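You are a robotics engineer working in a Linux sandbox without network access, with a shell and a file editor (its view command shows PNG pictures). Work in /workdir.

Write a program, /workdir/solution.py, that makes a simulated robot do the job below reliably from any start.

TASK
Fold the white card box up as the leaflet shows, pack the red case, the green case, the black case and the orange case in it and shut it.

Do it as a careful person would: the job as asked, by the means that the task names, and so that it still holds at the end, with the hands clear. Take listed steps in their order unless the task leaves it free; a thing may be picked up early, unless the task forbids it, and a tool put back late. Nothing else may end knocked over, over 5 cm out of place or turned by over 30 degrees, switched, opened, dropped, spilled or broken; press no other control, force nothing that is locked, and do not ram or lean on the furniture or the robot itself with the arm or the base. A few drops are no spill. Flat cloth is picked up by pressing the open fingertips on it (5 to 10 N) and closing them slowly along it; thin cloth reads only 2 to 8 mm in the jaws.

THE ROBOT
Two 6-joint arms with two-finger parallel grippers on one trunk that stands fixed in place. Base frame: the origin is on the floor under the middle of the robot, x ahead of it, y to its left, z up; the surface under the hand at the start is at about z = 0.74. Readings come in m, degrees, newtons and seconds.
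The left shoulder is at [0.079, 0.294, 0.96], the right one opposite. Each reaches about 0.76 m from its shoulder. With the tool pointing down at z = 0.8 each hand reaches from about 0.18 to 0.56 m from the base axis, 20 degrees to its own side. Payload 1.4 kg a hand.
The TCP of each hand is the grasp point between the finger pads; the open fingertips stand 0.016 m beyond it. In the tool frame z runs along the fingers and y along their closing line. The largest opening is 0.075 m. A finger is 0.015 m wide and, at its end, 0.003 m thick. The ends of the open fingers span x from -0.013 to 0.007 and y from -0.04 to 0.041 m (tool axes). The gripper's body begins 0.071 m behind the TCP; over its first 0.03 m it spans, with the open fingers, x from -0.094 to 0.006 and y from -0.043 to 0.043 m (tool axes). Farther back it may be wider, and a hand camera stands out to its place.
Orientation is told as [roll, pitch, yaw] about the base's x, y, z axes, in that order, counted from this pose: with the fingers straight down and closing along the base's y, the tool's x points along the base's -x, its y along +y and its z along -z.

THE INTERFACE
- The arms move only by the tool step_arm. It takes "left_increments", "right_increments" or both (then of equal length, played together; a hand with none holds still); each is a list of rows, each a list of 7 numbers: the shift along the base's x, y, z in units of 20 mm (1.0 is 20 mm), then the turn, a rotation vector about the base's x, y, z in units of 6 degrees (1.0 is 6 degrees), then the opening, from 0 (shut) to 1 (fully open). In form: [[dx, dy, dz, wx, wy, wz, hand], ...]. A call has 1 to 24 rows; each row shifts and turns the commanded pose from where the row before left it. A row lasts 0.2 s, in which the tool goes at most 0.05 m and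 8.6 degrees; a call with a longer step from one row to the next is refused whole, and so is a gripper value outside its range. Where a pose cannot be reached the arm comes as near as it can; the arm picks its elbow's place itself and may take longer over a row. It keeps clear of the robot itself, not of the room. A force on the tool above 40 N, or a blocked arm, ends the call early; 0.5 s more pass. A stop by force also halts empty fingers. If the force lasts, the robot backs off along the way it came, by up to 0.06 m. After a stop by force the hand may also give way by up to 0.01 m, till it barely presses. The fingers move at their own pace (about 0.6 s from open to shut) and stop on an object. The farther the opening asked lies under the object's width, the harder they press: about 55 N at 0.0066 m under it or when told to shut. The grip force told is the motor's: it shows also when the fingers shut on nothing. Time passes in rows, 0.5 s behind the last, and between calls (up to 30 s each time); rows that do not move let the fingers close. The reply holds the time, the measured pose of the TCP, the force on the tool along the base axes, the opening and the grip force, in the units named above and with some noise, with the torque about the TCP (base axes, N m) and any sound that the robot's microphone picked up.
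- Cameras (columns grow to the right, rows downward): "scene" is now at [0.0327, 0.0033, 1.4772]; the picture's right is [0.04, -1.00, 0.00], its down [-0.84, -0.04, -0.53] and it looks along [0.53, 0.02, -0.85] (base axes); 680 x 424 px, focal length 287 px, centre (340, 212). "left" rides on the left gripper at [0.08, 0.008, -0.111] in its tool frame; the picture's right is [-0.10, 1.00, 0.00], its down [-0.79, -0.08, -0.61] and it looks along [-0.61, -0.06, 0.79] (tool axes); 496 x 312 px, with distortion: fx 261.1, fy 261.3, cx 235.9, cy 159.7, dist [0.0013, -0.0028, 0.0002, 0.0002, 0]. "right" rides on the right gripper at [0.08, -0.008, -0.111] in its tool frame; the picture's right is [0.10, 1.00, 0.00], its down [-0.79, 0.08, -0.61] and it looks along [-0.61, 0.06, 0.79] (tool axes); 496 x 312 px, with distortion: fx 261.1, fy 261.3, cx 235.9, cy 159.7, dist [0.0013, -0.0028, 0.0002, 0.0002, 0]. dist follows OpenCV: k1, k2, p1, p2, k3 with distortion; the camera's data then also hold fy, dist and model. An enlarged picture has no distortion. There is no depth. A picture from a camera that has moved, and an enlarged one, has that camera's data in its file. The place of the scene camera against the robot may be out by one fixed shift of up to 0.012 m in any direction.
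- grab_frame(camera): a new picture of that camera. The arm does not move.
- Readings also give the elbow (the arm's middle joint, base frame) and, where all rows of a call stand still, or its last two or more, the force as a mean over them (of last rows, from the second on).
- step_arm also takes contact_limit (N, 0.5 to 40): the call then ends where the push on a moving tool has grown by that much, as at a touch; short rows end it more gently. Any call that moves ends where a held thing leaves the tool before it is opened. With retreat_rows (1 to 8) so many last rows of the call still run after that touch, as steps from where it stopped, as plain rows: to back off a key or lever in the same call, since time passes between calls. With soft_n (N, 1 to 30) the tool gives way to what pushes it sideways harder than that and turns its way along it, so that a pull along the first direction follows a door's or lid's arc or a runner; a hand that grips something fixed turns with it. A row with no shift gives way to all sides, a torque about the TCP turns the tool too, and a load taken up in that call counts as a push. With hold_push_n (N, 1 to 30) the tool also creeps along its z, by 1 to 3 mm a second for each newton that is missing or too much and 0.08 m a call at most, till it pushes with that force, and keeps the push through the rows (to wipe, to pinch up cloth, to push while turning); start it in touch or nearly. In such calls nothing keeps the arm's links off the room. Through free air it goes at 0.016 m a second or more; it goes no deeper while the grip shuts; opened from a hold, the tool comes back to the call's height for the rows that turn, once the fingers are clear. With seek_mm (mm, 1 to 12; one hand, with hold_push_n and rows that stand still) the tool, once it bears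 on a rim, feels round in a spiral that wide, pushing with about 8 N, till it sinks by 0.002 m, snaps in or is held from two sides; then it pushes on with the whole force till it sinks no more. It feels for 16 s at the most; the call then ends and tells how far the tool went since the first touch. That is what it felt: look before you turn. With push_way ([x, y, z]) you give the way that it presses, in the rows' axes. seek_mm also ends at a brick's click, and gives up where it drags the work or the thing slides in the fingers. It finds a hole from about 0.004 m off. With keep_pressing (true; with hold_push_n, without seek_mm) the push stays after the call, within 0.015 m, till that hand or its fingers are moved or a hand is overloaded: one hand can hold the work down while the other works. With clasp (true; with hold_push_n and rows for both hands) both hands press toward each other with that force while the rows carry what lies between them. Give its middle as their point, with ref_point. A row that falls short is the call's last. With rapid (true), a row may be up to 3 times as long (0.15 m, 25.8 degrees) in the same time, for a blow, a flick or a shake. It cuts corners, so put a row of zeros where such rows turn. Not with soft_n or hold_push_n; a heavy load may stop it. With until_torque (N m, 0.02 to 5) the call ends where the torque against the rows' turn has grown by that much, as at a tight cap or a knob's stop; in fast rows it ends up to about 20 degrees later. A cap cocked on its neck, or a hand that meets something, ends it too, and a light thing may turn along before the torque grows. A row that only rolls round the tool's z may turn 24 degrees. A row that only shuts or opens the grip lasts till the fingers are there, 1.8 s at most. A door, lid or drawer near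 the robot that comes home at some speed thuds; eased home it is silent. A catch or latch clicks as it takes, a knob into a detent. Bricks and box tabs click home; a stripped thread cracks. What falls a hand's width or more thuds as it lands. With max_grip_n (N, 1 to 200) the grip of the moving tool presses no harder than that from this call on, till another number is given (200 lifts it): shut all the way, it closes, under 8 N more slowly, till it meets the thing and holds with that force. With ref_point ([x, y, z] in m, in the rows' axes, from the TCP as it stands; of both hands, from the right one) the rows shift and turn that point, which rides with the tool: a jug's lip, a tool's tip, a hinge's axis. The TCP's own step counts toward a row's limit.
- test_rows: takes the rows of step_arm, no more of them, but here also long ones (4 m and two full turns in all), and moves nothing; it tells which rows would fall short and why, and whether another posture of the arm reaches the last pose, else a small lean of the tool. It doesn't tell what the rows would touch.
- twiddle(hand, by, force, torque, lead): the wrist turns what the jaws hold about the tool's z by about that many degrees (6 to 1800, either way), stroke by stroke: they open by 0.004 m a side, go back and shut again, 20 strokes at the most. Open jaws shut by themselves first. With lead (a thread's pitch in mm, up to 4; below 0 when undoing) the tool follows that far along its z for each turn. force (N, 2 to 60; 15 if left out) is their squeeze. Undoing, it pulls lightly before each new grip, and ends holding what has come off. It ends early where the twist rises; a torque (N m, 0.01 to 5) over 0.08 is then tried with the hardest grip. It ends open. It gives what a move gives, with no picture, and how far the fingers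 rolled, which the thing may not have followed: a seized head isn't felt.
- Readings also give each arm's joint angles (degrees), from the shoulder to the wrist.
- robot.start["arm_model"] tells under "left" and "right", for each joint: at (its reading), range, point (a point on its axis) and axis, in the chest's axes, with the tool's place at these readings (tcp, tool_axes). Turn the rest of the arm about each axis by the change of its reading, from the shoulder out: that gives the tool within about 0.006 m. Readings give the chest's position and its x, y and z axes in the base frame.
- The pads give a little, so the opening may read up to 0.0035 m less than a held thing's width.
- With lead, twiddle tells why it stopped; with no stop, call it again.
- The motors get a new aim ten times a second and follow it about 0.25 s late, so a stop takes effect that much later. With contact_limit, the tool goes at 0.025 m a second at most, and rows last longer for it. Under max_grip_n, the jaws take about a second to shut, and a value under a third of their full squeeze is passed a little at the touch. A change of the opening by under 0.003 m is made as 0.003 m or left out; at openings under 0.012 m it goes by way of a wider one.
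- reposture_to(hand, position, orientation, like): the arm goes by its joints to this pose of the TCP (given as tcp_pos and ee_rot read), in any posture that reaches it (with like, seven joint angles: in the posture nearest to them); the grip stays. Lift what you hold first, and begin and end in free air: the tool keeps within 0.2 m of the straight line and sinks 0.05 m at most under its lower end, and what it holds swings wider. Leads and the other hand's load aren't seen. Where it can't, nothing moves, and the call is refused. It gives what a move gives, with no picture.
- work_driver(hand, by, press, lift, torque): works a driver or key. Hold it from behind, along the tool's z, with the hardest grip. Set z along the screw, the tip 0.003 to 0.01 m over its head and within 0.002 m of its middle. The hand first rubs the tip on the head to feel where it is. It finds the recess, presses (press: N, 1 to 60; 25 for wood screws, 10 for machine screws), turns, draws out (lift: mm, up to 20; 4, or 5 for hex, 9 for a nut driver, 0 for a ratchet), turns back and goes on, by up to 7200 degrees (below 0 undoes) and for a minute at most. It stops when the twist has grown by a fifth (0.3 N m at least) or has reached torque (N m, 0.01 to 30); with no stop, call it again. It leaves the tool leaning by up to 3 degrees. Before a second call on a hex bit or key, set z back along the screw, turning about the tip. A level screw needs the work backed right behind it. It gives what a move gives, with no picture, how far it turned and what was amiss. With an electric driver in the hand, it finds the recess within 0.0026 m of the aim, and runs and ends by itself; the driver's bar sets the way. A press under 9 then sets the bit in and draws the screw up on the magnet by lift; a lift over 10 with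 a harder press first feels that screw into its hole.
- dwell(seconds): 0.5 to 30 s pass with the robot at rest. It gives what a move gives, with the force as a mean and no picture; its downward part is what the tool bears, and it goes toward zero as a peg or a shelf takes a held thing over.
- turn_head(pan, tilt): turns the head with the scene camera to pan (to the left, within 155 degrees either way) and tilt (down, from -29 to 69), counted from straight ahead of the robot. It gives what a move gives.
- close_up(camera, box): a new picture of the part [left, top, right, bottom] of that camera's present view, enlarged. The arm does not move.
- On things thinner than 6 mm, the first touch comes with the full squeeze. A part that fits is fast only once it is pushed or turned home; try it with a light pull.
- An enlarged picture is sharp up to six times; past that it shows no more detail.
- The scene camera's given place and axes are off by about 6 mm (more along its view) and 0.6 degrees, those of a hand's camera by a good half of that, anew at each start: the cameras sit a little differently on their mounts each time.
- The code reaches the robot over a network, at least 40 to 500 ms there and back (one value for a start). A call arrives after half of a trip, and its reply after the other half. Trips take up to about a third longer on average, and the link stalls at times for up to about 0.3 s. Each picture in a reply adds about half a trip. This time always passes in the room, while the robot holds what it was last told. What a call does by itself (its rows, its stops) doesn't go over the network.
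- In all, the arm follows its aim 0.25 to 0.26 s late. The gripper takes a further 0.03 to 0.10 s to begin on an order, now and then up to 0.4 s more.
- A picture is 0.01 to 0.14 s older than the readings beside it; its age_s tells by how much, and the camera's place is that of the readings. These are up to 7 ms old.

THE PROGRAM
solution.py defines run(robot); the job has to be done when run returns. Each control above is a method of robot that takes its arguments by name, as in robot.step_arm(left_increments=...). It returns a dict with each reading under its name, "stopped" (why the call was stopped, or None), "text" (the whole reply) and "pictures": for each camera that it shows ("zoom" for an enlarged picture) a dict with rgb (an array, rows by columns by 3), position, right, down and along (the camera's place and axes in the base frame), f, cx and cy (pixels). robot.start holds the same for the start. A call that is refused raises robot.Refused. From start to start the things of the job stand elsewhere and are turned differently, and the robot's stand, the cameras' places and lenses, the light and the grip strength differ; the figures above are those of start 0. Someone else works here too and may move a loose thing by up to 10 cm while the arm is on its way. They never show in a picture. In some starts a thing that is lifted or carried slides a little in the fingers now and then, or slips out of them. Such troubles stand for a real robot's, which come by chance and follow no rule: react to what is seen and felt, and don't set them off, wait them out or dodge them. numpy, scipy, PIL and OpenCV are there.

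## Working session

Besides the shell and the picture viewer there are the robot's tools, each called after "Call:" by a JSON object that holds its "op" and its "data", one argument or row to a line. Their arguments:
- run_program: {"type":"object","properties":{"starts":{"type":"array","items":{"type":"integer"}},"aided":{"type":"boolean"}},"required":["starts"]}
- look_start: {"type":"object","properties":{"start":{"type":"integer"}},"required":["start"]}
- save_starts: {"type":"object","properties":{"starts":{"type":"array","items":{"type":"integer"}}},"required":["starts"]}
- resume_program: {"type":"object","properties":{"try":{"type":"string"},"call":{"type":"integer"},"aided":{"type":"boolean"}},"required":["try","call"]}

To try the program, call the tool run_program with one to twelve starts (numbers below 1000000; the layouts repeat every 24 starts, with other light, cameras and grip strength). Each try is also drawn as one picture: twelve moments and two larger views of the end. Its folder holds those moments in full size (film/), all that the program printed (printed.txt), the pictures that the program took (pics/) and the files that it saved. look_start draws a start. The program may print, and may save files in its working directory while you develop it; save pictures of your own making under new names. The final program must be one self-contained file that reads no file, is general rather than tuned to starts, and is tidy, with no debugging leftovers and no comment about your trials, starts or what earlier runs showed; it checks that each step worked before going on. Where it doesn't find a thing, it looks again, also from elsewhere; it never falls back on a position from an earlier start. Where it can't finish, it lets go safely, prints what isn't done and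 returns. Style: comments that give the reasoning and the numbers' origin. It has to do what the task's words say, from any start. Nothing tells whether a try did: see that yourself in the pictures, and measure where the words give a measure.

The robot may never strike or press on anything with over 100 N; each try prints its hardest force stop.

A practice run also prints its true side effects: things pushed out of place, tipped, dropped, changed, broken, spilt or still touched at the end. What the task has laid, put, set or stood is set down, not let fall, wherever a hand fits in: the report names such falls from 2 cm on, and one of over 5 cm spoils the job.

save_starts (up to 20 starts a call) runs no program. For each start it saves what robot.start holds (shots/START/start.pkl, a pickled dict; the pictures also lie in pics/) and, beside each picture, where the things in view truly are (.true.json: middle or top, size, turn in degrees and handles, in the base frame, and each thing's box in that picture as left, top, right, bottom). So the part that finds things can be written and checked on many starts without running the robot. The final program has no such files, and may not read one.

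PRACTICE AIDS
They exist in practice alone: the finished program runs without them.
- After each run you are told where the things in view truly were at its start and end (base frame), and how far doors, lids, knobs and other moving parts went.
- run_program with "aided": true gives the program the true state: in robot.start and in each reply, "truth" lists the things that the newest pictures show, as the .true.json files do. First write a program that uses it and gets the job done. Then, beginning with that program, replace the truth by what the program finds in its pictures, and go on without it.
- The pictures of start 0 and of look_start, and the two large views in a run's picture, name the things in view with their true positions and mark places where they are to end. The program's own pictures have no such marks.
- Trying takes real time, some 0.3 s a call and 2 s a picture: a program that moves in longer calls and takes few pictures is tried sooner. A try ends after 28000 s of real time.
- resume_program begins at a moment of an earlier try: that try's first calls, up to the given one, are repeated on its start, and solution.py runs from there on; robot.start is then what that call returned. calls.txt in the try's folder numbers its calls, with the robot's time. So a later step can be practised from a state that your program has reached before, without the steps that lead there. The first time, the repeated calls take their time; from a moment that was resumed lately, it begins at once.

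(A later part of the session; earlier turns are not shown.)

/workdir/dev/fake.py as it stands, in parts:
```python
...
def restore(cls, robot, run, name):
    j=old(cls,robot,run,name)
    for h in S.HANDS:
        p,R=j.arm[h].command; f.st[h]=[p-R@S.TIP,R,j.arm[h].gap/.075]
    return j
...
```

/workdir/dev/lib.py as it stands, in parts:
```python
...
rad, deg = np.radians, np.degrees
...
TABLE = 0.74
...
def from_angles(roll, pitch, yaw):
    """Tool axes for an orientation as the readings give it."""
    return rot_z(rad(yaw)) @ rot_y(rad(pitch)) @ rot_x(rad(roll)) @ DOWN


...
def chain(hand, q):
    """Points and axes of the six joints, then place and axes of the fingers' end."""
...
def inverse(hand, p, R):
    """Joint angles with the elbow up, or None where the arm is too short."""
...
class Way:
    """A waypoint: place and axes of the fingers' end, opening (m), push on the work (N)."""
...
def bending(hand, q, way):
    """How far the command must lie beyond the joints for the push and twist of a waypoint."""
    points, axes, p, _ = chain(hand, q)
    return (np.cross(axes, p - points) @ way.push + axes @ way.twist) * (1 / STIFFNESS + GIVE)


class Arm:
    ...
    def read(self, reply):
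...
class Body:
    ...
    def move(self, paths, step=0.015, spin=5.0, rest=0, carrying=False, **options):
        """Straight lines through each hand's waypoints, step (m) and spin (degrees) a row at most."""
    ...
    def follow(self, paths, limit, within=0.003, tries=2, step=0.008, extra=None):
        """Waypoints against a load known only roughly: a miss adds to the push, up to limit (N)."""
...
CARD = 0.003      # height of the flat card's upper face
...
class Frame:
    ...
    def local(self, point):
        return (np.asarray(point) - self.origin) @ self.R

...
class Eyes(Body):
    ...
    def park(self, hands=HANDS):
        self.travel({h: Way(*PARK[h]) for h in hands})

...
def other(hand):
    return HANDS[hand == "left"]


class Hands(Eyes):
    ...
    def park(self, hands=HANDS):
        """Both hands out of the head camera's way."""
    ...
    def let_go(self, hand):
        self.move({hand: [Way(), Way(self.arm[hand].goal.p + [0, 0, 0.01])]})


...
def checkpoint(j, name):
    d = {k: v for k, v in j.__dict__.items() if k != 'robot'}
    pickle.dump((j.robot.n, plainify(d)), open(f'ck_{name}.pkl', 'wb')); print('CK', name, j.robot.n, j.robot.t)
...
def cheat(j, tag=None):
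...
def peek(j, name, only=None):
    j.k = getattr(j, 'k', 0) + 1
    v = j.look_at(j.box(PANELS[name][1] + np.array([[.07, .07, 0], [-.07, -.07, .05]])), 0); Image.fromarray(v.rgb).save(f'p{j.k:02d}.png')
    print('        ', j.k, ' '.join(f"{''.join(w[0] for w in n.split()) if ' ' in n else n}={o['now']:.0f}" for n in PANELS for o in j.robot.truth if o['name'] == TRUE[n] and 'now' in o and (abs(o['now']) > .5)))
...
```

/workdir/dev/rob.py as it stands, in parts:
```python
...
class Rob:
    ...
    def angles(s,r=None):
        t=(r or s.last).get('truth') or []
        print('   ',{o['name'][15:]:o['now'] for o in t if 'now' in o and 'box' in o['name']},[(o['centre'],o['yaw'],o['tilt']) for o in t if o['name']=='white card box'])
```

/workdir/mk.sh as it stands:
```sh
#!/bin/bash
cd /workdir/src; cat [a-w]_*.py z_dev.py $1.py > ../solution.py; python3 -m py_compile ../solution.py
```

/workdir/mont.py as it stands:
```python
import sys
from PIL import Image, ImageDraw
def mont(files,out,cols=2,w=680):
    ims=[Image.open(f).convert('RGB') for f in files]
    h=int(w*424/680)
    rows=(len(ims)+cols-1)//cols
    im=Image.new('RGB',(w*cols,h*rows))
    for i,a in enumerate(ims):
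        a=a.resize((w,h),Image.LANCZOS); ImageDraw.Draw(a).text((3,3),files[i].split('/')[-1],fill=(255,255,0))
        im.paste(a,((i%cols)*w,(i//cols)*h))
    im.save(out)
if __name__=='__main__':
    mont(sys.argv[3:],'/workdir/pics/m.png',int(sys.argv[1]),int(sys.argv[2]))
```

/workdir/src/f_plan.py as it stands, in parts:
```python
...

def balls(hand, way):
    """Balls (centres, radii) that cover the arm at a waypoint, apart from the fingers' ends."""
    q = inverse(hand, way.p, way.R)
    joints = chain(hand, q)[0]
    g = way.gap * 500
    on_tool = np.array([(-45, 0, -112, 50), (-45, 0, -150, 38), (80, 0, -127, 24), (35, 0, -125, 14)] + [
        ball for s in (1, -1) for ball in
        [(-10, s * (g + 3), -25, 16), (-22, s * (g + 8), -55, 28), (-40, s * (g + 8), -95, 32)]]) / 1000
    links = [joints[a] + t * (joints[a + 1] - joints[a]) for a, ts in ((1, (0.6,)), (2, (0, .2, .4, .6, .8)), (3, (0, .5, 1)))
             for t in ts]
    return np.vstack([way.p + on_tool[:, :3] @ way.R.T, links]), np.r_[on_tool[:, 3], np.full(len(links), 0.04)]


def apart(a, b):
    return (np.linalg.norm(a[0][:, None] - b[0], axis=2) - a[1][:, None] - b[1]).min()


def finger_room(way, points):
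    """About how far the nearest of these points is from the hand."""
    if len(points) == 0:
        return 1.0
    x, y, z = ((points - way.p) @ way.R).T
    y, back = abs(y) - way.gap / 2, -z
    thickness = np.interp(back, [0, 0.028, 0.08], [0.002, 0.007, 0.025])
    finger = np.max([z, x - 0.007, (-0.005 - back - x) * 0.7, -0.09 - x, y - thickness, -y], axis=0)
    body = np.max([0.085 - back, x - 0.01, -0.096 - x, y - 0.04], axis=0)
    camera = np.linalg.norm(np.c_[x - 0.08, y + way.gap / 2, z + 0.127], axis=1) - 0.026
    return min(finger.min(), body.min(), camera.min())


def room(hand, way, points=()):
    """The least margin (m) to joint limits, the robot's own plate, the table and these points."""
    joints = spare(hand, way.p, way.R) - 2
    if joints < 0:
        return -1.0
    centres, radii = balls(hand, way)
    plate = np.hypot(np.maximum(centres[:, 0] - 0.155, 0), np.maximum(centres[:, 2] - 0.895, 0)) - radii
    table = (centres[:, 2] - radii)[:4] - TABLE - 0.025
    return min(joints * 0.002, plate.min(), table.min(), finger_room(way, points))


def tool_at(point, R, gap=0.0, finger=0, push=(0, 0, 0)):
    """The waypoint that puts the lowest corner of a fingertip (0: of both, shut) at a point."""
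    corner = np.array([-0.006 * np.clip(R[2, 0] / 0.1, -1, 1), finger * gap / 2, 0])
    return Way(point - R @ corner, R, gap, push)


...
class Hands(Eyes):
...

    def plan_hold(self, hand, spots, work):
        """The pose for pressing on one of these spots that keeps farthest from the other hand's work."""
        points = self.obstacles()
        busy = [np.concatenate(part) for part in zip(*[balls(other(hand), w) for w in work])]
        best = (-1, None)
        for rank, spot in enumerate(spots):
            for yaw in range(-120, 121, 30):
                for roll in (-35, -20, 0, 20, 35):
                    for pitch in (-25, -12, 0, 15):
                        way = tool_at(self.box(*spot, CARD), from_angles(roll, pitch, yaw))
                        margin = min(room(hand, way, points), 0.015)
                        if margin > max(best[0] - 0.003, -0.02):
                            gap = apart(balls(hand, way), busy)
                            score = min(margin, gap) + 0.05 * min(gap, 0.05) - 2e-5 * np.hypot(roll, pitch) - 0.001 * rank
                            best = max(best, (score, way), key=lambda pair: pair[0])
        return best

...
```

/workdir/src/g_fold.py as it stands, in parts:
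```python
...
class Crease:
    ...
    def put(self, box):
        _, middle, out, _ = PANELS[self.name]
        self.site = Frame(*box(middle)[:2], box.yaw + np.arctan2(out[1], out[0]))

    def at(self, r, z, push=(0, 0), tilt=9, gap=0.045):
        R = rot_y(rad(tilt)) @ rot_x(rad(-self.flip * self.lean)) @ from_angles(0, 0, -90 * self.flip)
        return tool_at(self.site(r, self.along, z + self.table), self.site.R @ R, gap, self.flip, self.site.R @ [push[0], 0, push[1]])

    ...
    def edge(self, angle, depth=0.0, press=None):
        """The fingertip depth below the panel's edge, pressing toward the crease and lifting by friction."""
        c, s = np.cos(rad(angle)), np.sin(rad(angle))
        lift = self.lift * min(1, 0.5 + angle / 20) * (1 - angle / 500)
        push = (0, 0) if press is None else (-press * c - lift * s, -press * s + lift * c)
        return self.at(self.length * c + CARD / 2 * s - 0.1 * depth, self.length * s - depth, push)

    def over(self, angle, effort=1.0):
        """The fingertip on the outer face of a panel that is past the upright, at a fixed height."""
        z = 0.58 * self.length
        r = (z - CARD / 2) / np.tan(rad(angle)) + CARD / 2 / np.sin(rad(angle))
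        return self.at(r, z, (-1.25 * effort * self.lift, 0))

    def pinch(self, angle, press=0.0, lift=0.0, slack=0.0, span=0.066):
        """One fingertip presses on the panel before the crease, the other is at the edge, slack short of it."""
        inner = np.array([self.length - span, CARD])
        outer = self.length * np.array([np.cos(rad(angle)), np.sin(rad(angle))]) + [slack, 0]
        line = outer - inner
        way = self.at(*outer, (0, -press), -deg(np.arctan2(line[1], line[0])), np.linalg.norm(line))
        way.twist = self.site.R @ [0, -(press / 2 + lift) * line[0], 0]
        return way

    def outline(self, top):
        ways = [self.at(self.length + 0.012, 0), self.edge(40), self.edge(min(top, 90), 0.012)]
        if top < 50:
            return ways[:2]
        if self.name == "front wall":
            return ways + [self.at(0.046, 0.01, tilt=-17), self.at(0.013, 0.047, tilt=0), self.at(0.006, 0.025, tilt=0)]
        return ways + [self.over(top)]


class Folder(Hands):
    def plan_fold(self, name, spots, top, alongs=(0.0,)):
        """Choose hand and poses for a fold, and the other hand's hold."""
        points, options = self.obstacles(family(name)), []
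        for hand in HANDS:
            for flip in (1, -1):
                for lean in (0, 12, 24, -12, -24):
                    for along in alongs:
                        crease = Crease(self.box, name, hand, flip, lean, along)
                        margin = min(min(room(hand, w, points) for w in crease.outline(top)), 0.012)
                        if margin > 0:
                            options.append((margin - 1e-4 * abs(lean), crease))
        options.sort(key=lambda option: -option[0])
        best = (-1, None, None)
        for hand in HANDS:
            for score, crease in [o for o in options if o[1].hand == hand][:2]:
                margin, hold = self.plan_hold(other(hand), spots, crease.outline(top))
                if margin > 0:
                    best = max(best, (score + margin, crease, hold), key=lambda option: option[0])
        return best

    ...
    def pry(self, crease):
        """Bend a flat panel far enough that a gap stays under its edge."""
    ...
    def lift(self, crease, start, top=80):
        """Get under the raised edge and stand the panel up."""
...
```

View /workdir/pics/m.png

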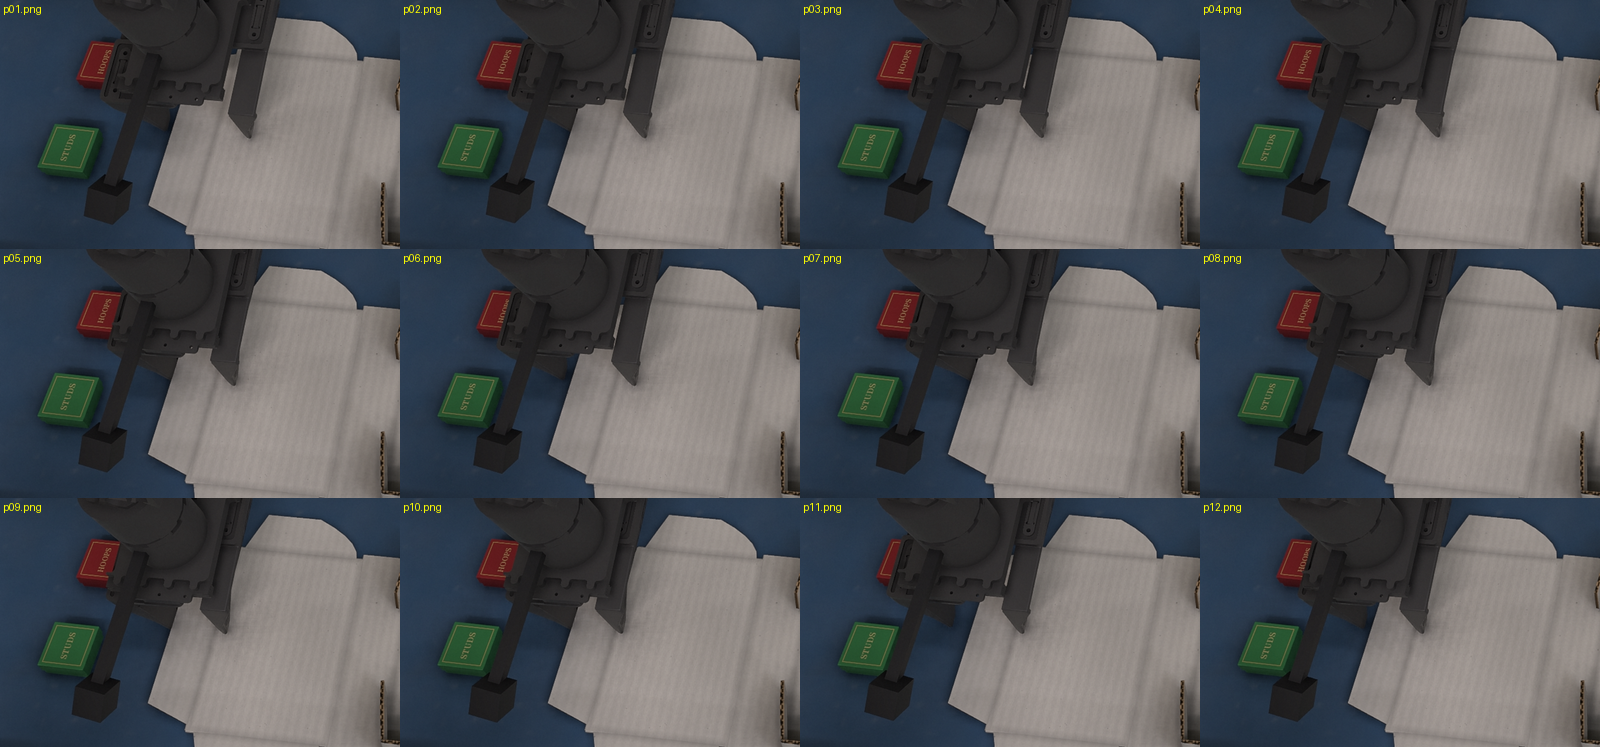

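```bash
cd /workdir && mkdir -p old && mv src/k_pinch.py old/ && tail -25 runs/027_start11/solution.py && cat dev/fake.py
```

```text
    t = j.robot.truth
    if not any(o['name'] == 'white card box' for o in t): j.look('scene'); t = j.robot.truth
    prior = (j.box, dict(j.angles))
    j.box, tilt = true_box(t)
    j.angles = dict(j.angles); j.angles.update({n: o['now'] for n in PANELS for o in t if o['name'] == TRUE[n] and 'now' in o})
    if tag:
        Image.fromarray(v.rgb).save(tag + '.png')
        pickle.dump(plainify(dict(view=v, box=j.box, angles=j.angles, truth=t, arm=j.arm, prior=prior)), open(tag + '.pkl', 'wb'))
    print('>', tag, round(j.robot.t), j.box, tilt, ' '.join(f"{''.join(w[0] for w in n.split()) if ' ' in n else n}={a:.0f}" for n, a in j.angles.items() if abs(a) > .5))
def tracer(j, hand):
    a = j.arm[hand]; print('   ', hand[0], (j.box.local(a.pose()[0]) * 1000).round(), 'miss', (a.miss() @ j.box.R * 1000).round(), 'push', (a.goal.push @ j.box.R).round(1), 'load', (a.load() @ j.box.R).round(1), round(a.gap * 1000, 1), *[l for l in j.reply['text'].split('\n') if 'ound' in l or 'lick' in l])
Body.trace = tracer
def run(robot):
    j = restore(Folder, robot, 9, 'cal')
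    j.angles = {}; print(j.box)
    for name, spots in (('left side', [(0, -.035), (0, -.01)]), ('right side', [(0, .03), (0, .01)])):
        cheat(j)
        score, c, hold = j.plan_fold(name, spots, 138)
        print(name, score, c.hand, c.flip, c.lean)
        j.hold(other(c.hand), hold, 16)
        j.pry(c); cheat(j, name[0] + 'a'); c.put(j.box)
        j.bend(c, j.angles[name], 138); cheat(j, name[0] + 'b')
        j.let_go(other(c.hand)); j.park()
    cheat(j, 'end')
    checkpoint(j, 'sides')
"""Runs solution.py against a contact-free kinematic stand-in, to catch coding errors."""
import sys, os, pickle, runpy, numpy as np
os.chdir('/tmp'); sys.path.insert(0,'/workdir')
import solution as S
from scipy.spatial.transform import Rotation
class Fake:
    Refused = RuntimeError
    def __init__(s, start=11):
        s.start = pickle.load(open(f'/workdir/shots/{start}/start.pkl','rb')); s.t=0
        s.st = {h: [np.array(s.start[h+'_tcp_pos']), S.from_angles(*s.start[h+'_ee_rot']), 1.0] for h in S.HANDS}
    def reply(s):
        r = dict(stopped=None, text='', time=s.t, pictures={}, truth=[])
        for h,(p,R,g) in s.st.items():
            r[h+'_tcp_pos']=list(p); r[h+'_ee_rot']=list(Rotation.from_matrix(R@S.DOWN).as_euler('xyz',degrees=True)); r[h+'_opening']=g*.075
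            r[h+'_wrist_force']=[0,0,0]; r[h+'_joint angles']=[0]*7; r[h+'_grip_force']=0
        return r
    def step_arm(s, **k):
        for h in S.HANDS:
            rows = k.get(h+'_increments', [])
            assert len(rows)<=24
            for row in rows:
                assert np.linalg.norm(row[:3])*.02<=.05 and np.linalg.norm(row[3:6])*6<=8.6, ('row too long',h,row)
                s.st[h]=[s.st[h][0]+np.array(row[:3])*.02, S.turn(np.radians(row[3:6])*6)@s.st[h][1], row[6]]
            n=len(rows)
        s.t+=.2*max(len(k.get(h+'_increments',[])) for h in S.HANDS)+.7
        return s.reply()
    def dwell(s, **k): return s.reply()
    def turn_head(s, **k): return s.reply()
    def grab_frame(s, camera): return dict(pictures={camera:s.start['pictures'][camera]}, truth=[])
    def close_up(s, camera, box): return dict(pictures={'zoom':s.start['pictures'][camera]}, truth=[])
f=Fake()
old=S.restore
def restore(cls, robot, run, name):
    j=old(cls,robot,run,name)
    for h in S.HANDS:
        p,R=j.arm[h].command; f.st[h]=[p-R@S.TIP,R,j.arm[h].gap/.075]
    return j
S.restore=restore
S.cheat=lambda j,tag=None: ([j.angles.setdefault(n,0) for n in S.PANELS], j.__dict__.setdefault('cases',dict(green=S.Frame(.328,.166,-.16),red=S.Frame(.374,.252,.7),black=S.Frame(.371,-.205,2.3),orange=S.Frame(.516,-.233,-2))))
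S.Body.peek=lambda j,n:None
S.tracer=S.Body.trace=lambda j,h:None
S.run(f)
```

```bash
cd /workdir && python3 - <<'E'
s=open('src/g_fold.py').read()
s=s.replace('''    def pinch(self, angle, press=0.0''','''    def down(self, angle, effort=1.0):
        """The fingertip on the outer face of a panel that leans far over, pushing square to it."""
        c, s = np.cos(rad(angle)), np.sin(rad(angle))
        force = effort * self.lift / 0.8
        return self.at(0.8 * self.length * c + CARD / 2 * s, 0.8 * self.length * s + CARD / 2 * (1 - c), (-force * s, force * c))

    def pinch(self, angle, press=0.0''')
open('src/g_fold.py','w').write(s)
E
cat > src/x1.py <<'E'
def run(robot):
    j = restore(Roller, robot, 48, 'wall'); j.k = 0
    j.angles.update({'flap': 6, 'left wing': 5, 'right wing': 2})
    for name, spots in (('flap', [(.13, 0), (.13, .04), (.13, -.04)]), ('right wing', [(.135, 0.03), (.135, 0), (.17, .03)]), ('left wing', [(.135, -0.03), (.135, 0), (.17, -.03)])):
        score, c, hold = j.plan_fold(name, spots, 135)
        print(name, score, c.hand, c.flip, c.lean, j.box.local(hold.p), hold.R[:, 2])
        j.hold(other(c.hand), hold, 24)
        j.pry(c); cheat(j); c.put(j.box)
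        j.lift(c, j.angles[name]); j.peek(name)
        j.follow({c.hand: [c.over(a) for a in (100, 120)]}, 2.2 * c.lift, step=0.005); j.peek(name)
        for a in (135, 150, 165):
            j.follow({c.hand: [c.down(a)]}, 2.2 * c.lift, step=0.004); j.peek(name)
        j.move({c.hand: [c.down(130, .6), c.over(100, 0.3), c.over(60, 0)]}, step=0.003)
        j.let_go(other(c.hand)); j.park(); cheat(j, name)
    checkpoint(j, 'wings')
E
./mk.sh x1 && python3 dev/fake.py | grep -v '^   '
```

```text
flap 0.026444442834878592 left 1 0 [0.13 0.04 0.01] [ 0.51  0.1  -0.85]
  pry 15 -5.2687127711700255 [-39.91   6.89] [-0.92  0.12 -1.38]
right wing 0.028740191609782115 left -1 0 [0.13 0.03 0.  ] [ 0.5   0.29 -0.82]
  pry 11.387448680351909 0.4898490164307878 [-74.19   3.46] [ 0.35 -0.21  0.36]
left wing 0.028216486537441895 left 1 0 [ 0.14 -0.03  0.01] [ 0.17  0.49 -0.85]
  pry 11.387448680351909 -1.4476193672625648 [-82.17  41.4 ] [-1.66  0.78 -2.35]
CK wings 391 187.4
```

Call:
{"op": "resume_program", "data": {
  "try": "048_start11",
  "call": 305,
  "aided": true
}}

```text
start 11: the program crashed; ended at 626 s after 3 calls; force stops 0; side effects: order box lid is still touched; picture: runs/051_start11/film.png
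truly, at the start (base frame, m): white card box middle [0.408, -0.022, 0.741], turned -95.0 degrees; red case middle [0.374, 0.252, 0.749], turned 41.0 degrees; white card box inside top [0.41, -0.022, 0.743], turned -95.0 degrees; green case middle [0.328, 0.166, 0.749], turned -9.0 degrees; black case middle [0.371, -0.205, 0.749], turned 134.0 degrees; orange case middle [0.516, -0.233, 0.749], turned -113.0 degrees; white card box left front ear middle [0.332, 0.093, 0.741], turned to -0.0 degrees (shut 90.0, open 0.0); white card box left side middle [0.417, 0.086, 0.741], turned to 0.0 degrees (shut 90.0, open 0.0); white card box wall top middle [0.3, -0.013, 0.741], turned to -0.0 degrees (shut 90.0, open 0.0); white card box right front ear middle [0.315, -0.123, 0.741], turned to -0.0 degrees (shut 90.0, open 0.0); white card box front wall middle [0.325, -0.015, 0.741], turned to -0.0 degrees (shut 90.0, open 0.0); white card box inner wall middle [0.276, -0.011, 0.741], turned to 0.0 degrees (shut 90.0, open 0.0); white card box right side middle [0.4, -0.13, 0.741], turned to 0.0 degrees (shut 90.0, open 0.0); white card box left back ear middle [0.499, 0.079, 0.741], turned to 0.0 degrees (shut 90.0, open 0.0); slim brass core middle [0.34, -0.33, 0.751], turned -90.0 degrees; white card box back wall middle [0.491, -0.028, 0.741], turned to -0.0 degrees (shut 90.0, open 0.0)
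truly, at the end (base frame, m): white card box middle [0.357, 0.03, 0.742], turned 0.0 degrees; red case middle [0.408, 0.354, 0.749], turned -1.0 degrees; white card box inside top [0.357, 0.031, 0.743], turned 0.0 degrees; green case middle [0.329, 0.357, 0.749], turned -1.0 degrees; orange case middle [0.516, -0.233, 0.749], turned -113.0 degrees; white card box lid middle [0.358, 0.191, 0.741], turned to 0.0 degrees (shut 90.0, open 0.0); white card box back wall middle [0.357, 0.113, 0.742], turned to -0.0 degrees (shut 90.0, open 0.0); white card box left back ear middle [0.294, 0.092, 0.763], turned to 80.2 degrees (shut 90.0, open 0.0); white card box left lid wing middle [0.26, 0.194, 0.743], turned to 5.0 degrees (shut 90.0, open 0.0); white card box lid flap middle [0.358, 0.264, 0.743], turned to 6.3 degrees (shut 90.0, open 0.0); white card box right back ear middle [0.42, 0.092, 0.763], turned to 79.2 degrees (shut 90.0, open 0.0); white card box left side middle [0.27, 0.03, 0.763], turned to 88.7 degrees (shut 90.0, open 0.0); white card box right lid wing middle [0.456, 0.193, 0.742], turned to 2.1 degrees (shut 90.0, open 0.0); white card box right side middle [0.444, 0.029, 0.763], turned to 88.7 degrees (shut 90.0, open 0.0); white card box inner wall middle [0.357, -0.025, 0.764], turned to 97.4 degrees (shut 90.0, open 0.0); white card box wall top middle [0.357, -0.029, 0.785], turned to 81.6 degrees (shut 90.0, open 0.0)
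truly, parts that move: white card box left front ear turns from 90 (shut) to 0 (open) degrees: -0 at the start, -0 to -0 on the way, -0 at the end; white card box left side turns from 90 (shut) to 0 (open) degrees: 0 at the start, 0 to 88.7 on the way, 88.7 at the end; white card box wall top turns from 90 (shut) to 0 (open) degrees: -0 at the start, -0 to 81.6 on the way, 81.6 at the end; white card box right front ear turns from 90 (shut) to 0 (open) degrees: -0 at the start, -0 to 89.5 on the way, 89.5 at the end; white card box front wall turns from 90 (shut) to 0 (open) degrees: -0 at the start, -0 to 89.4 on the way, 89.4 at the end; white card box inner wall turns from 90 (shut) to 0 (open) degrees: 0 at the start, 0 to 97.4 on the way, 97.4 at the end; white card box right side turns from 90 (shut) to 0 (open) degrees: 0 at the start, 0 to 88.7 on the way, 88.7 at the end; white card box left back ear turns from 90 (shut) to 0 (open) degrees: 0 at the start, 0 to 80.2 on the way, 80.2 at the end
flap 0.026444442834878592 left 1 0 [0.13 0.04 0.01] [ 0.51  0.1  -0.85]
Traceback (most recent call last):
  File "solution.py", line 1303, in run
    j.hold(other(c.hand), hold, 24)
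    ~~~~~~^^^^^^^^^^^^^^^^^^^^^^^^^
  File "solution.py", line 818, in hold
    self.move({hand: [way, Way(push=(0, 0, -force))]}, step=0.005)
    ~~~~~~~~~^^^^^^^^^^^^^^^^^^^^^^^^^^^^^^^^^^^^^^^^^^^^^^^^^^^^^
  File "solution.py", line 280, in move
    done = self.send({h: [self.arm[h].row(g) for g in goals[h]] for h in paths}, **options)
  File "solution.py", line 254, in send
    raise Trouble(f"a move was cut short: {stop}")
<run_path>.Trouble: a move was cut short: right hand out of reach, approached as far as the arm can: row 4 (row 4: the arm would meet the robot's body; short by 0.006 m and 1.0 degrees)
```

```bash
cd /workdir && python3 - <<'E'
s=open('src/f_plan.py').read()
a=s.index("def balls(hand, way):"); b=s.index("def finger_room")
s=s[:a]+'''def balls(hand, way):
    """Centres and radii of balls round the arm at a waypoint, the fingers' ends left out.

    There are two sets of centres: the true pose, and the command that lies beyond it under a
    push. The robot's own check for self-contact goes by the command.
    """
    g = way.gap * 500
    on_tool = np.array([(-45, 0, -112, 50), (-45, 0, -150, 38), (80, 0, -127, 24), (35, 0, -125, 14)] + [
        ball for s in (1, -1) for ball in
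        [(-10, s * (g + 3), -25, 16), (-22, s * (g + 8), -55, 28), (-40, s * (g + 8), -95, 32)]]) / 1000

    def centres(q):
        joints, _, p, R = chain(hand, q)
        links = [joints[a] + t * (joints[a + 1] - joints[a])
                 for a, parts in ((1, (0.6,)), (2, (0, .2, .4, .6, .8)), (3, (0, .5, 1))) for t in parts]
        return np.vstack([p + on_tool[:, :3] @ R.T, links])

    q = inverse(hand, way.p, way.R)
    true = centres(q)
    told = centres(q + bending(hand, q, way)) if way.push.any() else true
    return np.array([true, told]), np.r_[on_tool[:, 3], np.full(9, 0.04)]


def all_balls(hand, ways):
    parts = [balls(hand, w) for w in ways]
    return np.concatenate([c for c, _ in parts], axis=1), np.concatenate([r for _, r in parts])


def apart(a, b):
    return (np.linalg.norm(a[0][:, :, None] - b[0][:, None], axis=3) - a[1][:, None] - b[1]).min()


'''+s[b:]
s=s.replace('''    plate = np.hypot(np.maximum(centres[:, 0] - 0.155, 0), np.maximum(centres[:, 2] - 0.895, 0)) - radii
    table = (centres[:, 2] - radii)[:4] - TABLE - 0.025''','''    plate = np.hypot(np.maximum(centres[..., 0] - 0.155, 0), np.maximum(centres[..., 2] - 0.895, 0)) - radii
    table = (centres[0, :, 2] - radii)[:4] - TABLE - 0.025''')
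s=s.replace('''    def plan_hold(self, hand, spots, work):''','''    def plan_hold(self, hand, spots, work, force=16):''')
s=s.replace('''[np.concatenate(part) for part in zip(*[balls(other(hand), w) for w in work])]''','all_balls(other(hand), work)')
s=s.replace('''tool_at(self.box(*spot, CARD), from_angles(roll, pitch, yaw))''','''tool_at(self.box(*spot, CARD), from_angles(roll, pitch, yaw), push=(0, 0, -force))''')
s=s.replace('''self.move({hand: [way, Way(push=(0, 0, -force))]}, step=0.005)''','''self.move({hand: [Way(way.p, way.R), Way(push=(0, 0, -force))]}, step=0.005)''')
open('src/f_plan.py','w').write(s)
s=open('src/g_fold.py').read()
s=s.replace('''ways = [self.at(self.length + 0.012, 0), self.edge(40), self''','''ways = [self.at(self.length + 0.012, 0), self.edge(25, 0, min(2 + 2.7 * self.lift, 15)), self''')
s=s.replace("def plan_fold(self, name, spots, top, alongs=(0.0,)):","def plan_fold(self, name, spots, top, alongs=(0.0,), force=16):")
s=s.replace("self.plan_hold(other(hand), spots, crease.outline(top))","self.plan_hold(other(hand), spots, crease.outline(top), force)")
open('src/g_fold.py','w').write(s)
E
sed -i 's/j.plan_fold(name, spots, 135)/j.plan_fold(name, spots, 135, force=22)/; s/hold, 24)/hold, 22)/' src/x1.py; ./mk.sh x1 && python3 dev/fake.py | grep -v '^   '
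```

```text
flap 0.026267794092266584 left 1 0 [0.13 0.05 0.  ] [-0.04  0.42 -0.91]
  pry 15 -5.2687127711700255 [-39.91   6.89] [-0.92  0.12 -1.38]
right wing 0.028316322134839037 left -1 0 [0.13 0.03 0.  ] [ 0.3   0.17 -0.94]
  pry 11.387448680351909 0.4898490164307878 [-74.19   3.46] [ 0.35 -0.21  0.36]
left wing 0.025668332121034906 right 1 24 [ 0.13 -0.03  0.  ] [-0.42 -0.04 -0.91]
  pry 11.387448680351909 -10.360297675467534 [-54.01  12.51] [-0.53 -0.51 -1.13]
CK wings 392 186.0999999999999
```

Call:
{"op": "resume_program", "data": {
  "try": "048_start11",
  "call": 305,
  "aided": true
}}

```text
start 11: the program crashed; ended at 767 s after 81 calls; force stops 0; side effects: order box lid is still touched; order box right dust is still touched; picture: runs/052_start11/film.png
truly, at the start (base frame, m): white card box middle [0.408, -0.022, 0.741], turned -95.0 degrees; red case middle [0.374, 0.252, 0.749], turned 41.0 degrees; white card box inside top [0.41, -0.022, 0.743], turned -95.0 degrees; green case middle [0.328, 0.166, 0.749], turned -9.0 degrees; black case middle [0.371, -0.205, 0.749], turned 134.0 degrees; orange case middle [0.516, -0.233, 0.749], turned -113.0 degrees; white card box left front ear middle [0.332, 0.093, 0.741], turned to -0.0 degrees (shut 90.0, open 0.0); white card box left side middle [0.417, 0.086, 0.741], turned to 0.0 degrees (shut 90.0, open 0.0); white card box wall top middle [0.3, -0.013, 0.741], turned to -0.0 degrees (shut 90.0, open 0.0); white card box right front ear middle [0.315, -0.123, 0.741], turned to -0.0 degrees (shut 90.0, open 0.0); white card box front wall middle [0.325, -0.015, 0.741], turned to -0.0 degrees (shut 90.0, open 0.0); white card box inner wall middle [0.276, -0.011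, 0.741], turned to 0.0 degrees (shut 90.0, open 0.0); white card box right side middle [0.4, -0.13, 0.741], turned to 0.0 degrees (shut 90.0, open 0.0); white card box left back ear middle [0.499, 0.079, 0.741], turned to 0.0 degrees (shut 90.0, open 0.0); slim brass core middle [0.34, -0.33, 0.751], turned -90.0 degrees; white card box back wall middle [0.491, -0.028, 0.741], turned to -0.0 degrees (shut 90.0, open 0.0)
truly, at the end (base frame, m): white card box middle [0.357, 0.029, 0.742], turned 0.0 degrees; red case middle [0.408, 0.354, 0.749], turned -1.0 degrees; white card box inside top [0.357, 0.031, 0.743], turned 0.0 degrees; green case middle [0.329, 0.357, 0.749], turned -1.0 degrees; orange case middle [0.516, -0.233, 0.749], turned -113.0 degrees; white card box right lid wing middle [0.446, 0.193, 0.756], turned to 66.4 degrees (shut 90.0, open 0.0); white card box lid middle [0.358, 0.191, 0.741], turned to 0.1 degrees (shut 90.0, open 0.0); white card box back wall middle [0.357, 0.113, 0.741], turned to -0.1 degrees (shut 90.0, open 0.0); white card box right back ear middle [0.42, 0.092, 0.763], turned to 79.2 degrees (shut 90.0, open 0.0); white card box left back ear middle [0.294, 0.092, 0.763], turned to 80.2 degrees (shut 90.0, open 0.0); white card box lid flap middle [0.358, 0.245, 0.759], turned to 97.1 degrees (shut 90.0, open 0.0); white card box left lid wing middle [0.26, 0.194, 0.743], turned to 5.0 degrees (shut 90.0, open 0.0); white card box left side middle [0.27, 0.03, 0.763], turned to 88.7 degrees (shut 90.0, open 0.0); white card box right side middle [0.444, 0.029, 0.763], turned to 88.6 degrees (shut 90.0, open 0.0); white card box right front ear middle [0.416, -0.029, 0.764], turned to 89.5 degrees (shut 90.0, open 0.0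); white card box wall top middle [0.357, -0.029, 0.785], turned to 81.5 degrees (shut 90.0, open 0.0)
truly, parts that move: white card box left front ear turns from 90 (shut) to 0 (open) degrees: -0 at the start, -0 to -0 on the way, -0 at the end; white card box left side turns from 90 (shut) to 0 (open) degrees: 0 at the start, 0 to 88.7 on the way, 88.7 at the end; white card box wall top turns from 90 (shut) to 0 (open) degrees: -0 at the start, -0 to 81.6 on the way, 81.5 at the end; white card box right front ear turns from 90 (shut) to 0 (open) degrees: -0 at the start, -0 to 89.5 on the way, 89.5 at the end; white card box front wall turns from 90 (shut) to 0 (open) degrees: -0 at the start, -0 to 89.4 on the way, 89.4 at the end; white card box inner wall turns from 90 (shut) to 0 (open) degrees: 0 at the start, 0 to 97.4 on the way, 97.4 at the end; white card box right side turns from 90 (shut) to 0 (open) degrees: 0 at the start, 0 to 88.7 on the way, 88.6 at the end; white card box left back ear turns from 90 (shut) to 0 (open) degrees: 0 at the start, 0 to 80.2 on the way, 80.2 at the end
 45.4
         6 iw=97 flap=97 ls=89 lbe=80 lw=5 rs=89 rbe=79 rw=61
    l [173. -62.  24.] miss [ 0. -4.  3.] push [0.  4.3 0. ] load [ 0.3 -4.7  1.3] 45.4
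    l [173. -61.  24.] miss [-0. -3.  3.] push [-0.2  4.6 -1. ] load [ 0.4 -4.8  1.7] 45.4
    l [173. -49.  21.] miss [-0.  2.  0.] push [-0.4  4.7 -1.8] load [ 0.5 -4.5  2. ] 45.4
         7 iw=97 flap=97 ls=89 lbe=80 lw=5 rs=89 rbe=79 rw=120
    l [173. -47.  20.] miss [ 0. -5. -3.] push [ 0.   3.1 -3.1] load [-0.1 -3.5  2.2] 45.4
    l [173. -46.  21.] miss [-0. -4. -3.] push [ 0.2  3.5 -1.8] load [-0.4 -3.9  0.7] 45.4
         8 iw=97 flap=97 ls=89 lbe=80 lw=5 rs=89 rbe=79 rw=127
    l [173. -40.  17.] miss [ 0. -3. -1.] push [ 0.   2.2 -3.8] load [ 0.1 -2.4  3.7] 45.0
         9 iw=97 flap=97 ls=89 lbe=80 lw=5 rs=89 rbe=79 rw=141
    l [173. -35.  10.] miss [ 0. -0. -1.] push [ 0.   1.1 -4.2] load [ 0.2 -1.1  4.6] 45.0
         10 iw=97 flap=97 ls=89 lbe=80 lw=5 rs=89 rbe=79 rw=161
> right wing 746 (0.3611, 0.0328, 90.3 deg) 0 ls=89 lfe=90 rs=89 rfe=90 rbe=79 fw=90 wt=90 iw=97 lbe=80 flap=97 lw=5 rw=14
left wing 0.025674432286286568 right 1 24 [ 0.13 -0.03  0.  ] [-0.42 -0.04 -0.91]
Traceback (most recent call last):
  File "solution.py", line 1319, in run
    j.pry(c); cheat(j); c.put(j.box)
    ~~~~~^^^
  File "solution.py", line 939, in pry
    self.reach_edge(crease, 0, 0)
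    ~~~~~~~~~~~~~~~^^^^^^^^^^^^^^
  File "solution.py", line 928, in reach_edge
    self.fly(hand, crease.at(r + 0.012, z + 0.010))
    ~~~~~~~~^^^^^^^^^^^^^^^^^^^^^^^^^^^^^^^^^^^^^^^
  File "solution.py", line 801, in fly
    self.travel({hand: [first] + best[1] + [Way(way.p, way.R, way.gap)]})
    ~~~~~~~~~~~^^^^^^^^^^^^^^^^^^^^^^^^^^^^^^^^^^^^^^^^^^^^^^^^^^^^^^^^^^
  File "solution.py", line 290, in travel
    self.move(paths, step=0.03, spin=6.0, **options)
    ~~~~~~~~~^^^^^^^^^^^^^^^^^^^^^^^^^^^^^^^^^^^^^^^
  File "solution.py", line 280, in move
    done = self.send({h: [self.arm[h].row(g) for g in goals[h]] for h in paths}, **options)
  File "solution.py", line 254, in send
    raise Trouble(f"a move was cut short: {stop}")
<run_path>.Trouble: a move was cut short: right hand out of reach, approached as far as the arm can: row 6 (row 6: the arm would meet the other arm; short by 0.008 m and 1.0 degrees)
```

```bash
cd /workdir && cut -c1-130 runs/052_start11/printed.txt | head -38;  python3 mont.py 3 520 runs/052_start11/p0[135].png runs/052_start11/p10.png runs/052_start11/flap.png "runs/052_start11/right wing.png"
```

```text
flap 0.026267794092266584 left 1 0 [0.13 0.05 0.  ] [-0.04  0.42 -0.91]
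  pry 15 -2.3909300664721744 [36.73  0.01] [15.7   0.14  2.  ]
      12 [34.05 12.08] 20 [16.52  0.17  1.61]
      18 [32.85 14.16] 24 [16.49  0.15  2.18]
      24 [30.55 18.15] 31 [16.27  0.18  4.39]
> None 641 (0.3608, 0.0332, 90.0 deg) 0 ls=89 lfe=90 rs=89 rfe=90 rbe=79 fw=90 wt=90 iw=97 lbe=80 flap=16 lw=5 rw=2
    l [222.   4.  15.] miss [2. 4. 1.] push [-6.7  0.   0.6] load [7.3 0.4 2. ] 45.7
    l [201.   3.  25.] miss [0. 3. 1.] push [-4.7  0.  -0.8] load [5.1 0.4 2.6] 45.4
         1 iw=97 flap=80 ls=89 lbe=80 lw=5 rs=89 rbe=79 rw=2
    l [187.   3.  24.] miss [-6.  3.  2.] push [-6.7  0.   0. ] load [6.1 0.5 2.3] 45.4
    l [186.   3.  24.] miss [-6.  3.  3.] push [-5.9 -0.3 -0.6] load [5.2 0.8 2.8] 45.4
    l [181.   3.  22.] miss [-4.  3.  1.] push [-5.1 -0.6 -1.3] load [4.7 0.9 3.8] 45.4
    l [180.   2.  22.] miss [-5.  2.  1.] push [-4.6 -0.8 -1.4] load [3.9 1.1 2.7] 45.4
         2 iw=97 flap=133 ls=89 lbe=80 lw=5 rs=89 rbe=79 rw=2
    l [172.   1.  21.] miss [-4.  1. -2.] push [-4.7  0.  -4.7] load [4.  0.2 4. ] 45.4
    l [172.   0.  21.] miss [-4.  0. -2.] push [-4.  -0.1 -3.4] load [3.2 0.2 2.9] 45.4
         3 iw=97 flap=144 ls=89 lbe=80 lw=5 rs=89 rbe=79 rw=2
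    l [167.   1.  14.] miss [-4.  1. -4.] push [-3.3  0.  -5.8] load [2.5 0.2 4.2] 45.0
    l [167.   0.  14.] miss [-4.  0. -4.] push [-2.4 -0.1 -3.9] load [1.6 0.3 2.3] 45.0
         4 iw=97 flap=160 ls=89 lbe=80 lw=5 rs=89 rbe=79 rw=2
    l [165.   1.   8.] miss [-3.  1. -3.] push [-1.7  0.  -6.4] load [1.3 0.2 6.2] 45.0
    l [165.   0.   8.] miss [-3.  0. -3.] push [-1.1 -0.1 -4.9] load [0.6 0.2 4.4] 45.0
         5 iw=97 flap=172 ls=89 lbe=80 lw=5 rs=89 rbe=79 rw=2
> flap 678 (0.3611, 0.0328, 90.3 deg) 0 ls=89 lfe=90 rs=89 rfe=90 rbe=79 fw=90 wt=90 iw=97 lbe=80 flap=97 lw=5 rw=2
right wing 0.02831632213483904 left -1 0 [0.13 0.03 0.  ] [ 0.3   0.17 -0.94]
  pry 11.387448680351909 -1.1405708011725801 [37.69 -3.08] [11.83 -0.26  0.72]
      12 [37.69  6.06] 10 [12.23  0.01 -1.29]
      18 [36.91  7.6 ] 13 [12.32 -0.22 -0.78]
      24 [35.84  8.13] 14 [12.29 -0.4  -0.49]
      30 [33.72 10.7 ] 18 [12.06 -0.51  0.36]
      36 [31.83 12.94] 22 [11.72 -0.69  0.74]
      42 [30.11 16.41] 29 [11.26 -0.59  2.37]
> None 711 (0.3608, 0.0332, 90.0 deg) 0 ls=89 lfe=90 rs=89 rfe=90 rbe=79 fw=90 wt=90 iw=97 lbe=80 flap=97 lw=5 rw=14
    l [174. -88.  12.] miss [ 1. -2. -2.] push [0.  4.4 0.4] load [ 0.4 -4.4  0.6] 45.4
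    l [173. -76.  23.] miss [  0. -10.  -0.] push [ 0.   3.1 -0.5] load [ 0.  -4.1  1. ] 45.4
         6 iw=97 flap=97 ls=89 lbe=80 lw=5 rs=89 rbe=79 rw=61
    l [173. -62.  24.] miss [ 0. -4.  3.] push [0.  4.3 0. ] load [ 0.3 -4.7  1.3] 45.4
    l [173. -61.  24.] miss [-0. -3.  3.] push [-0.2  4.6 -1. ] load [ 0.4 -4.8  1.7] 45.4
```

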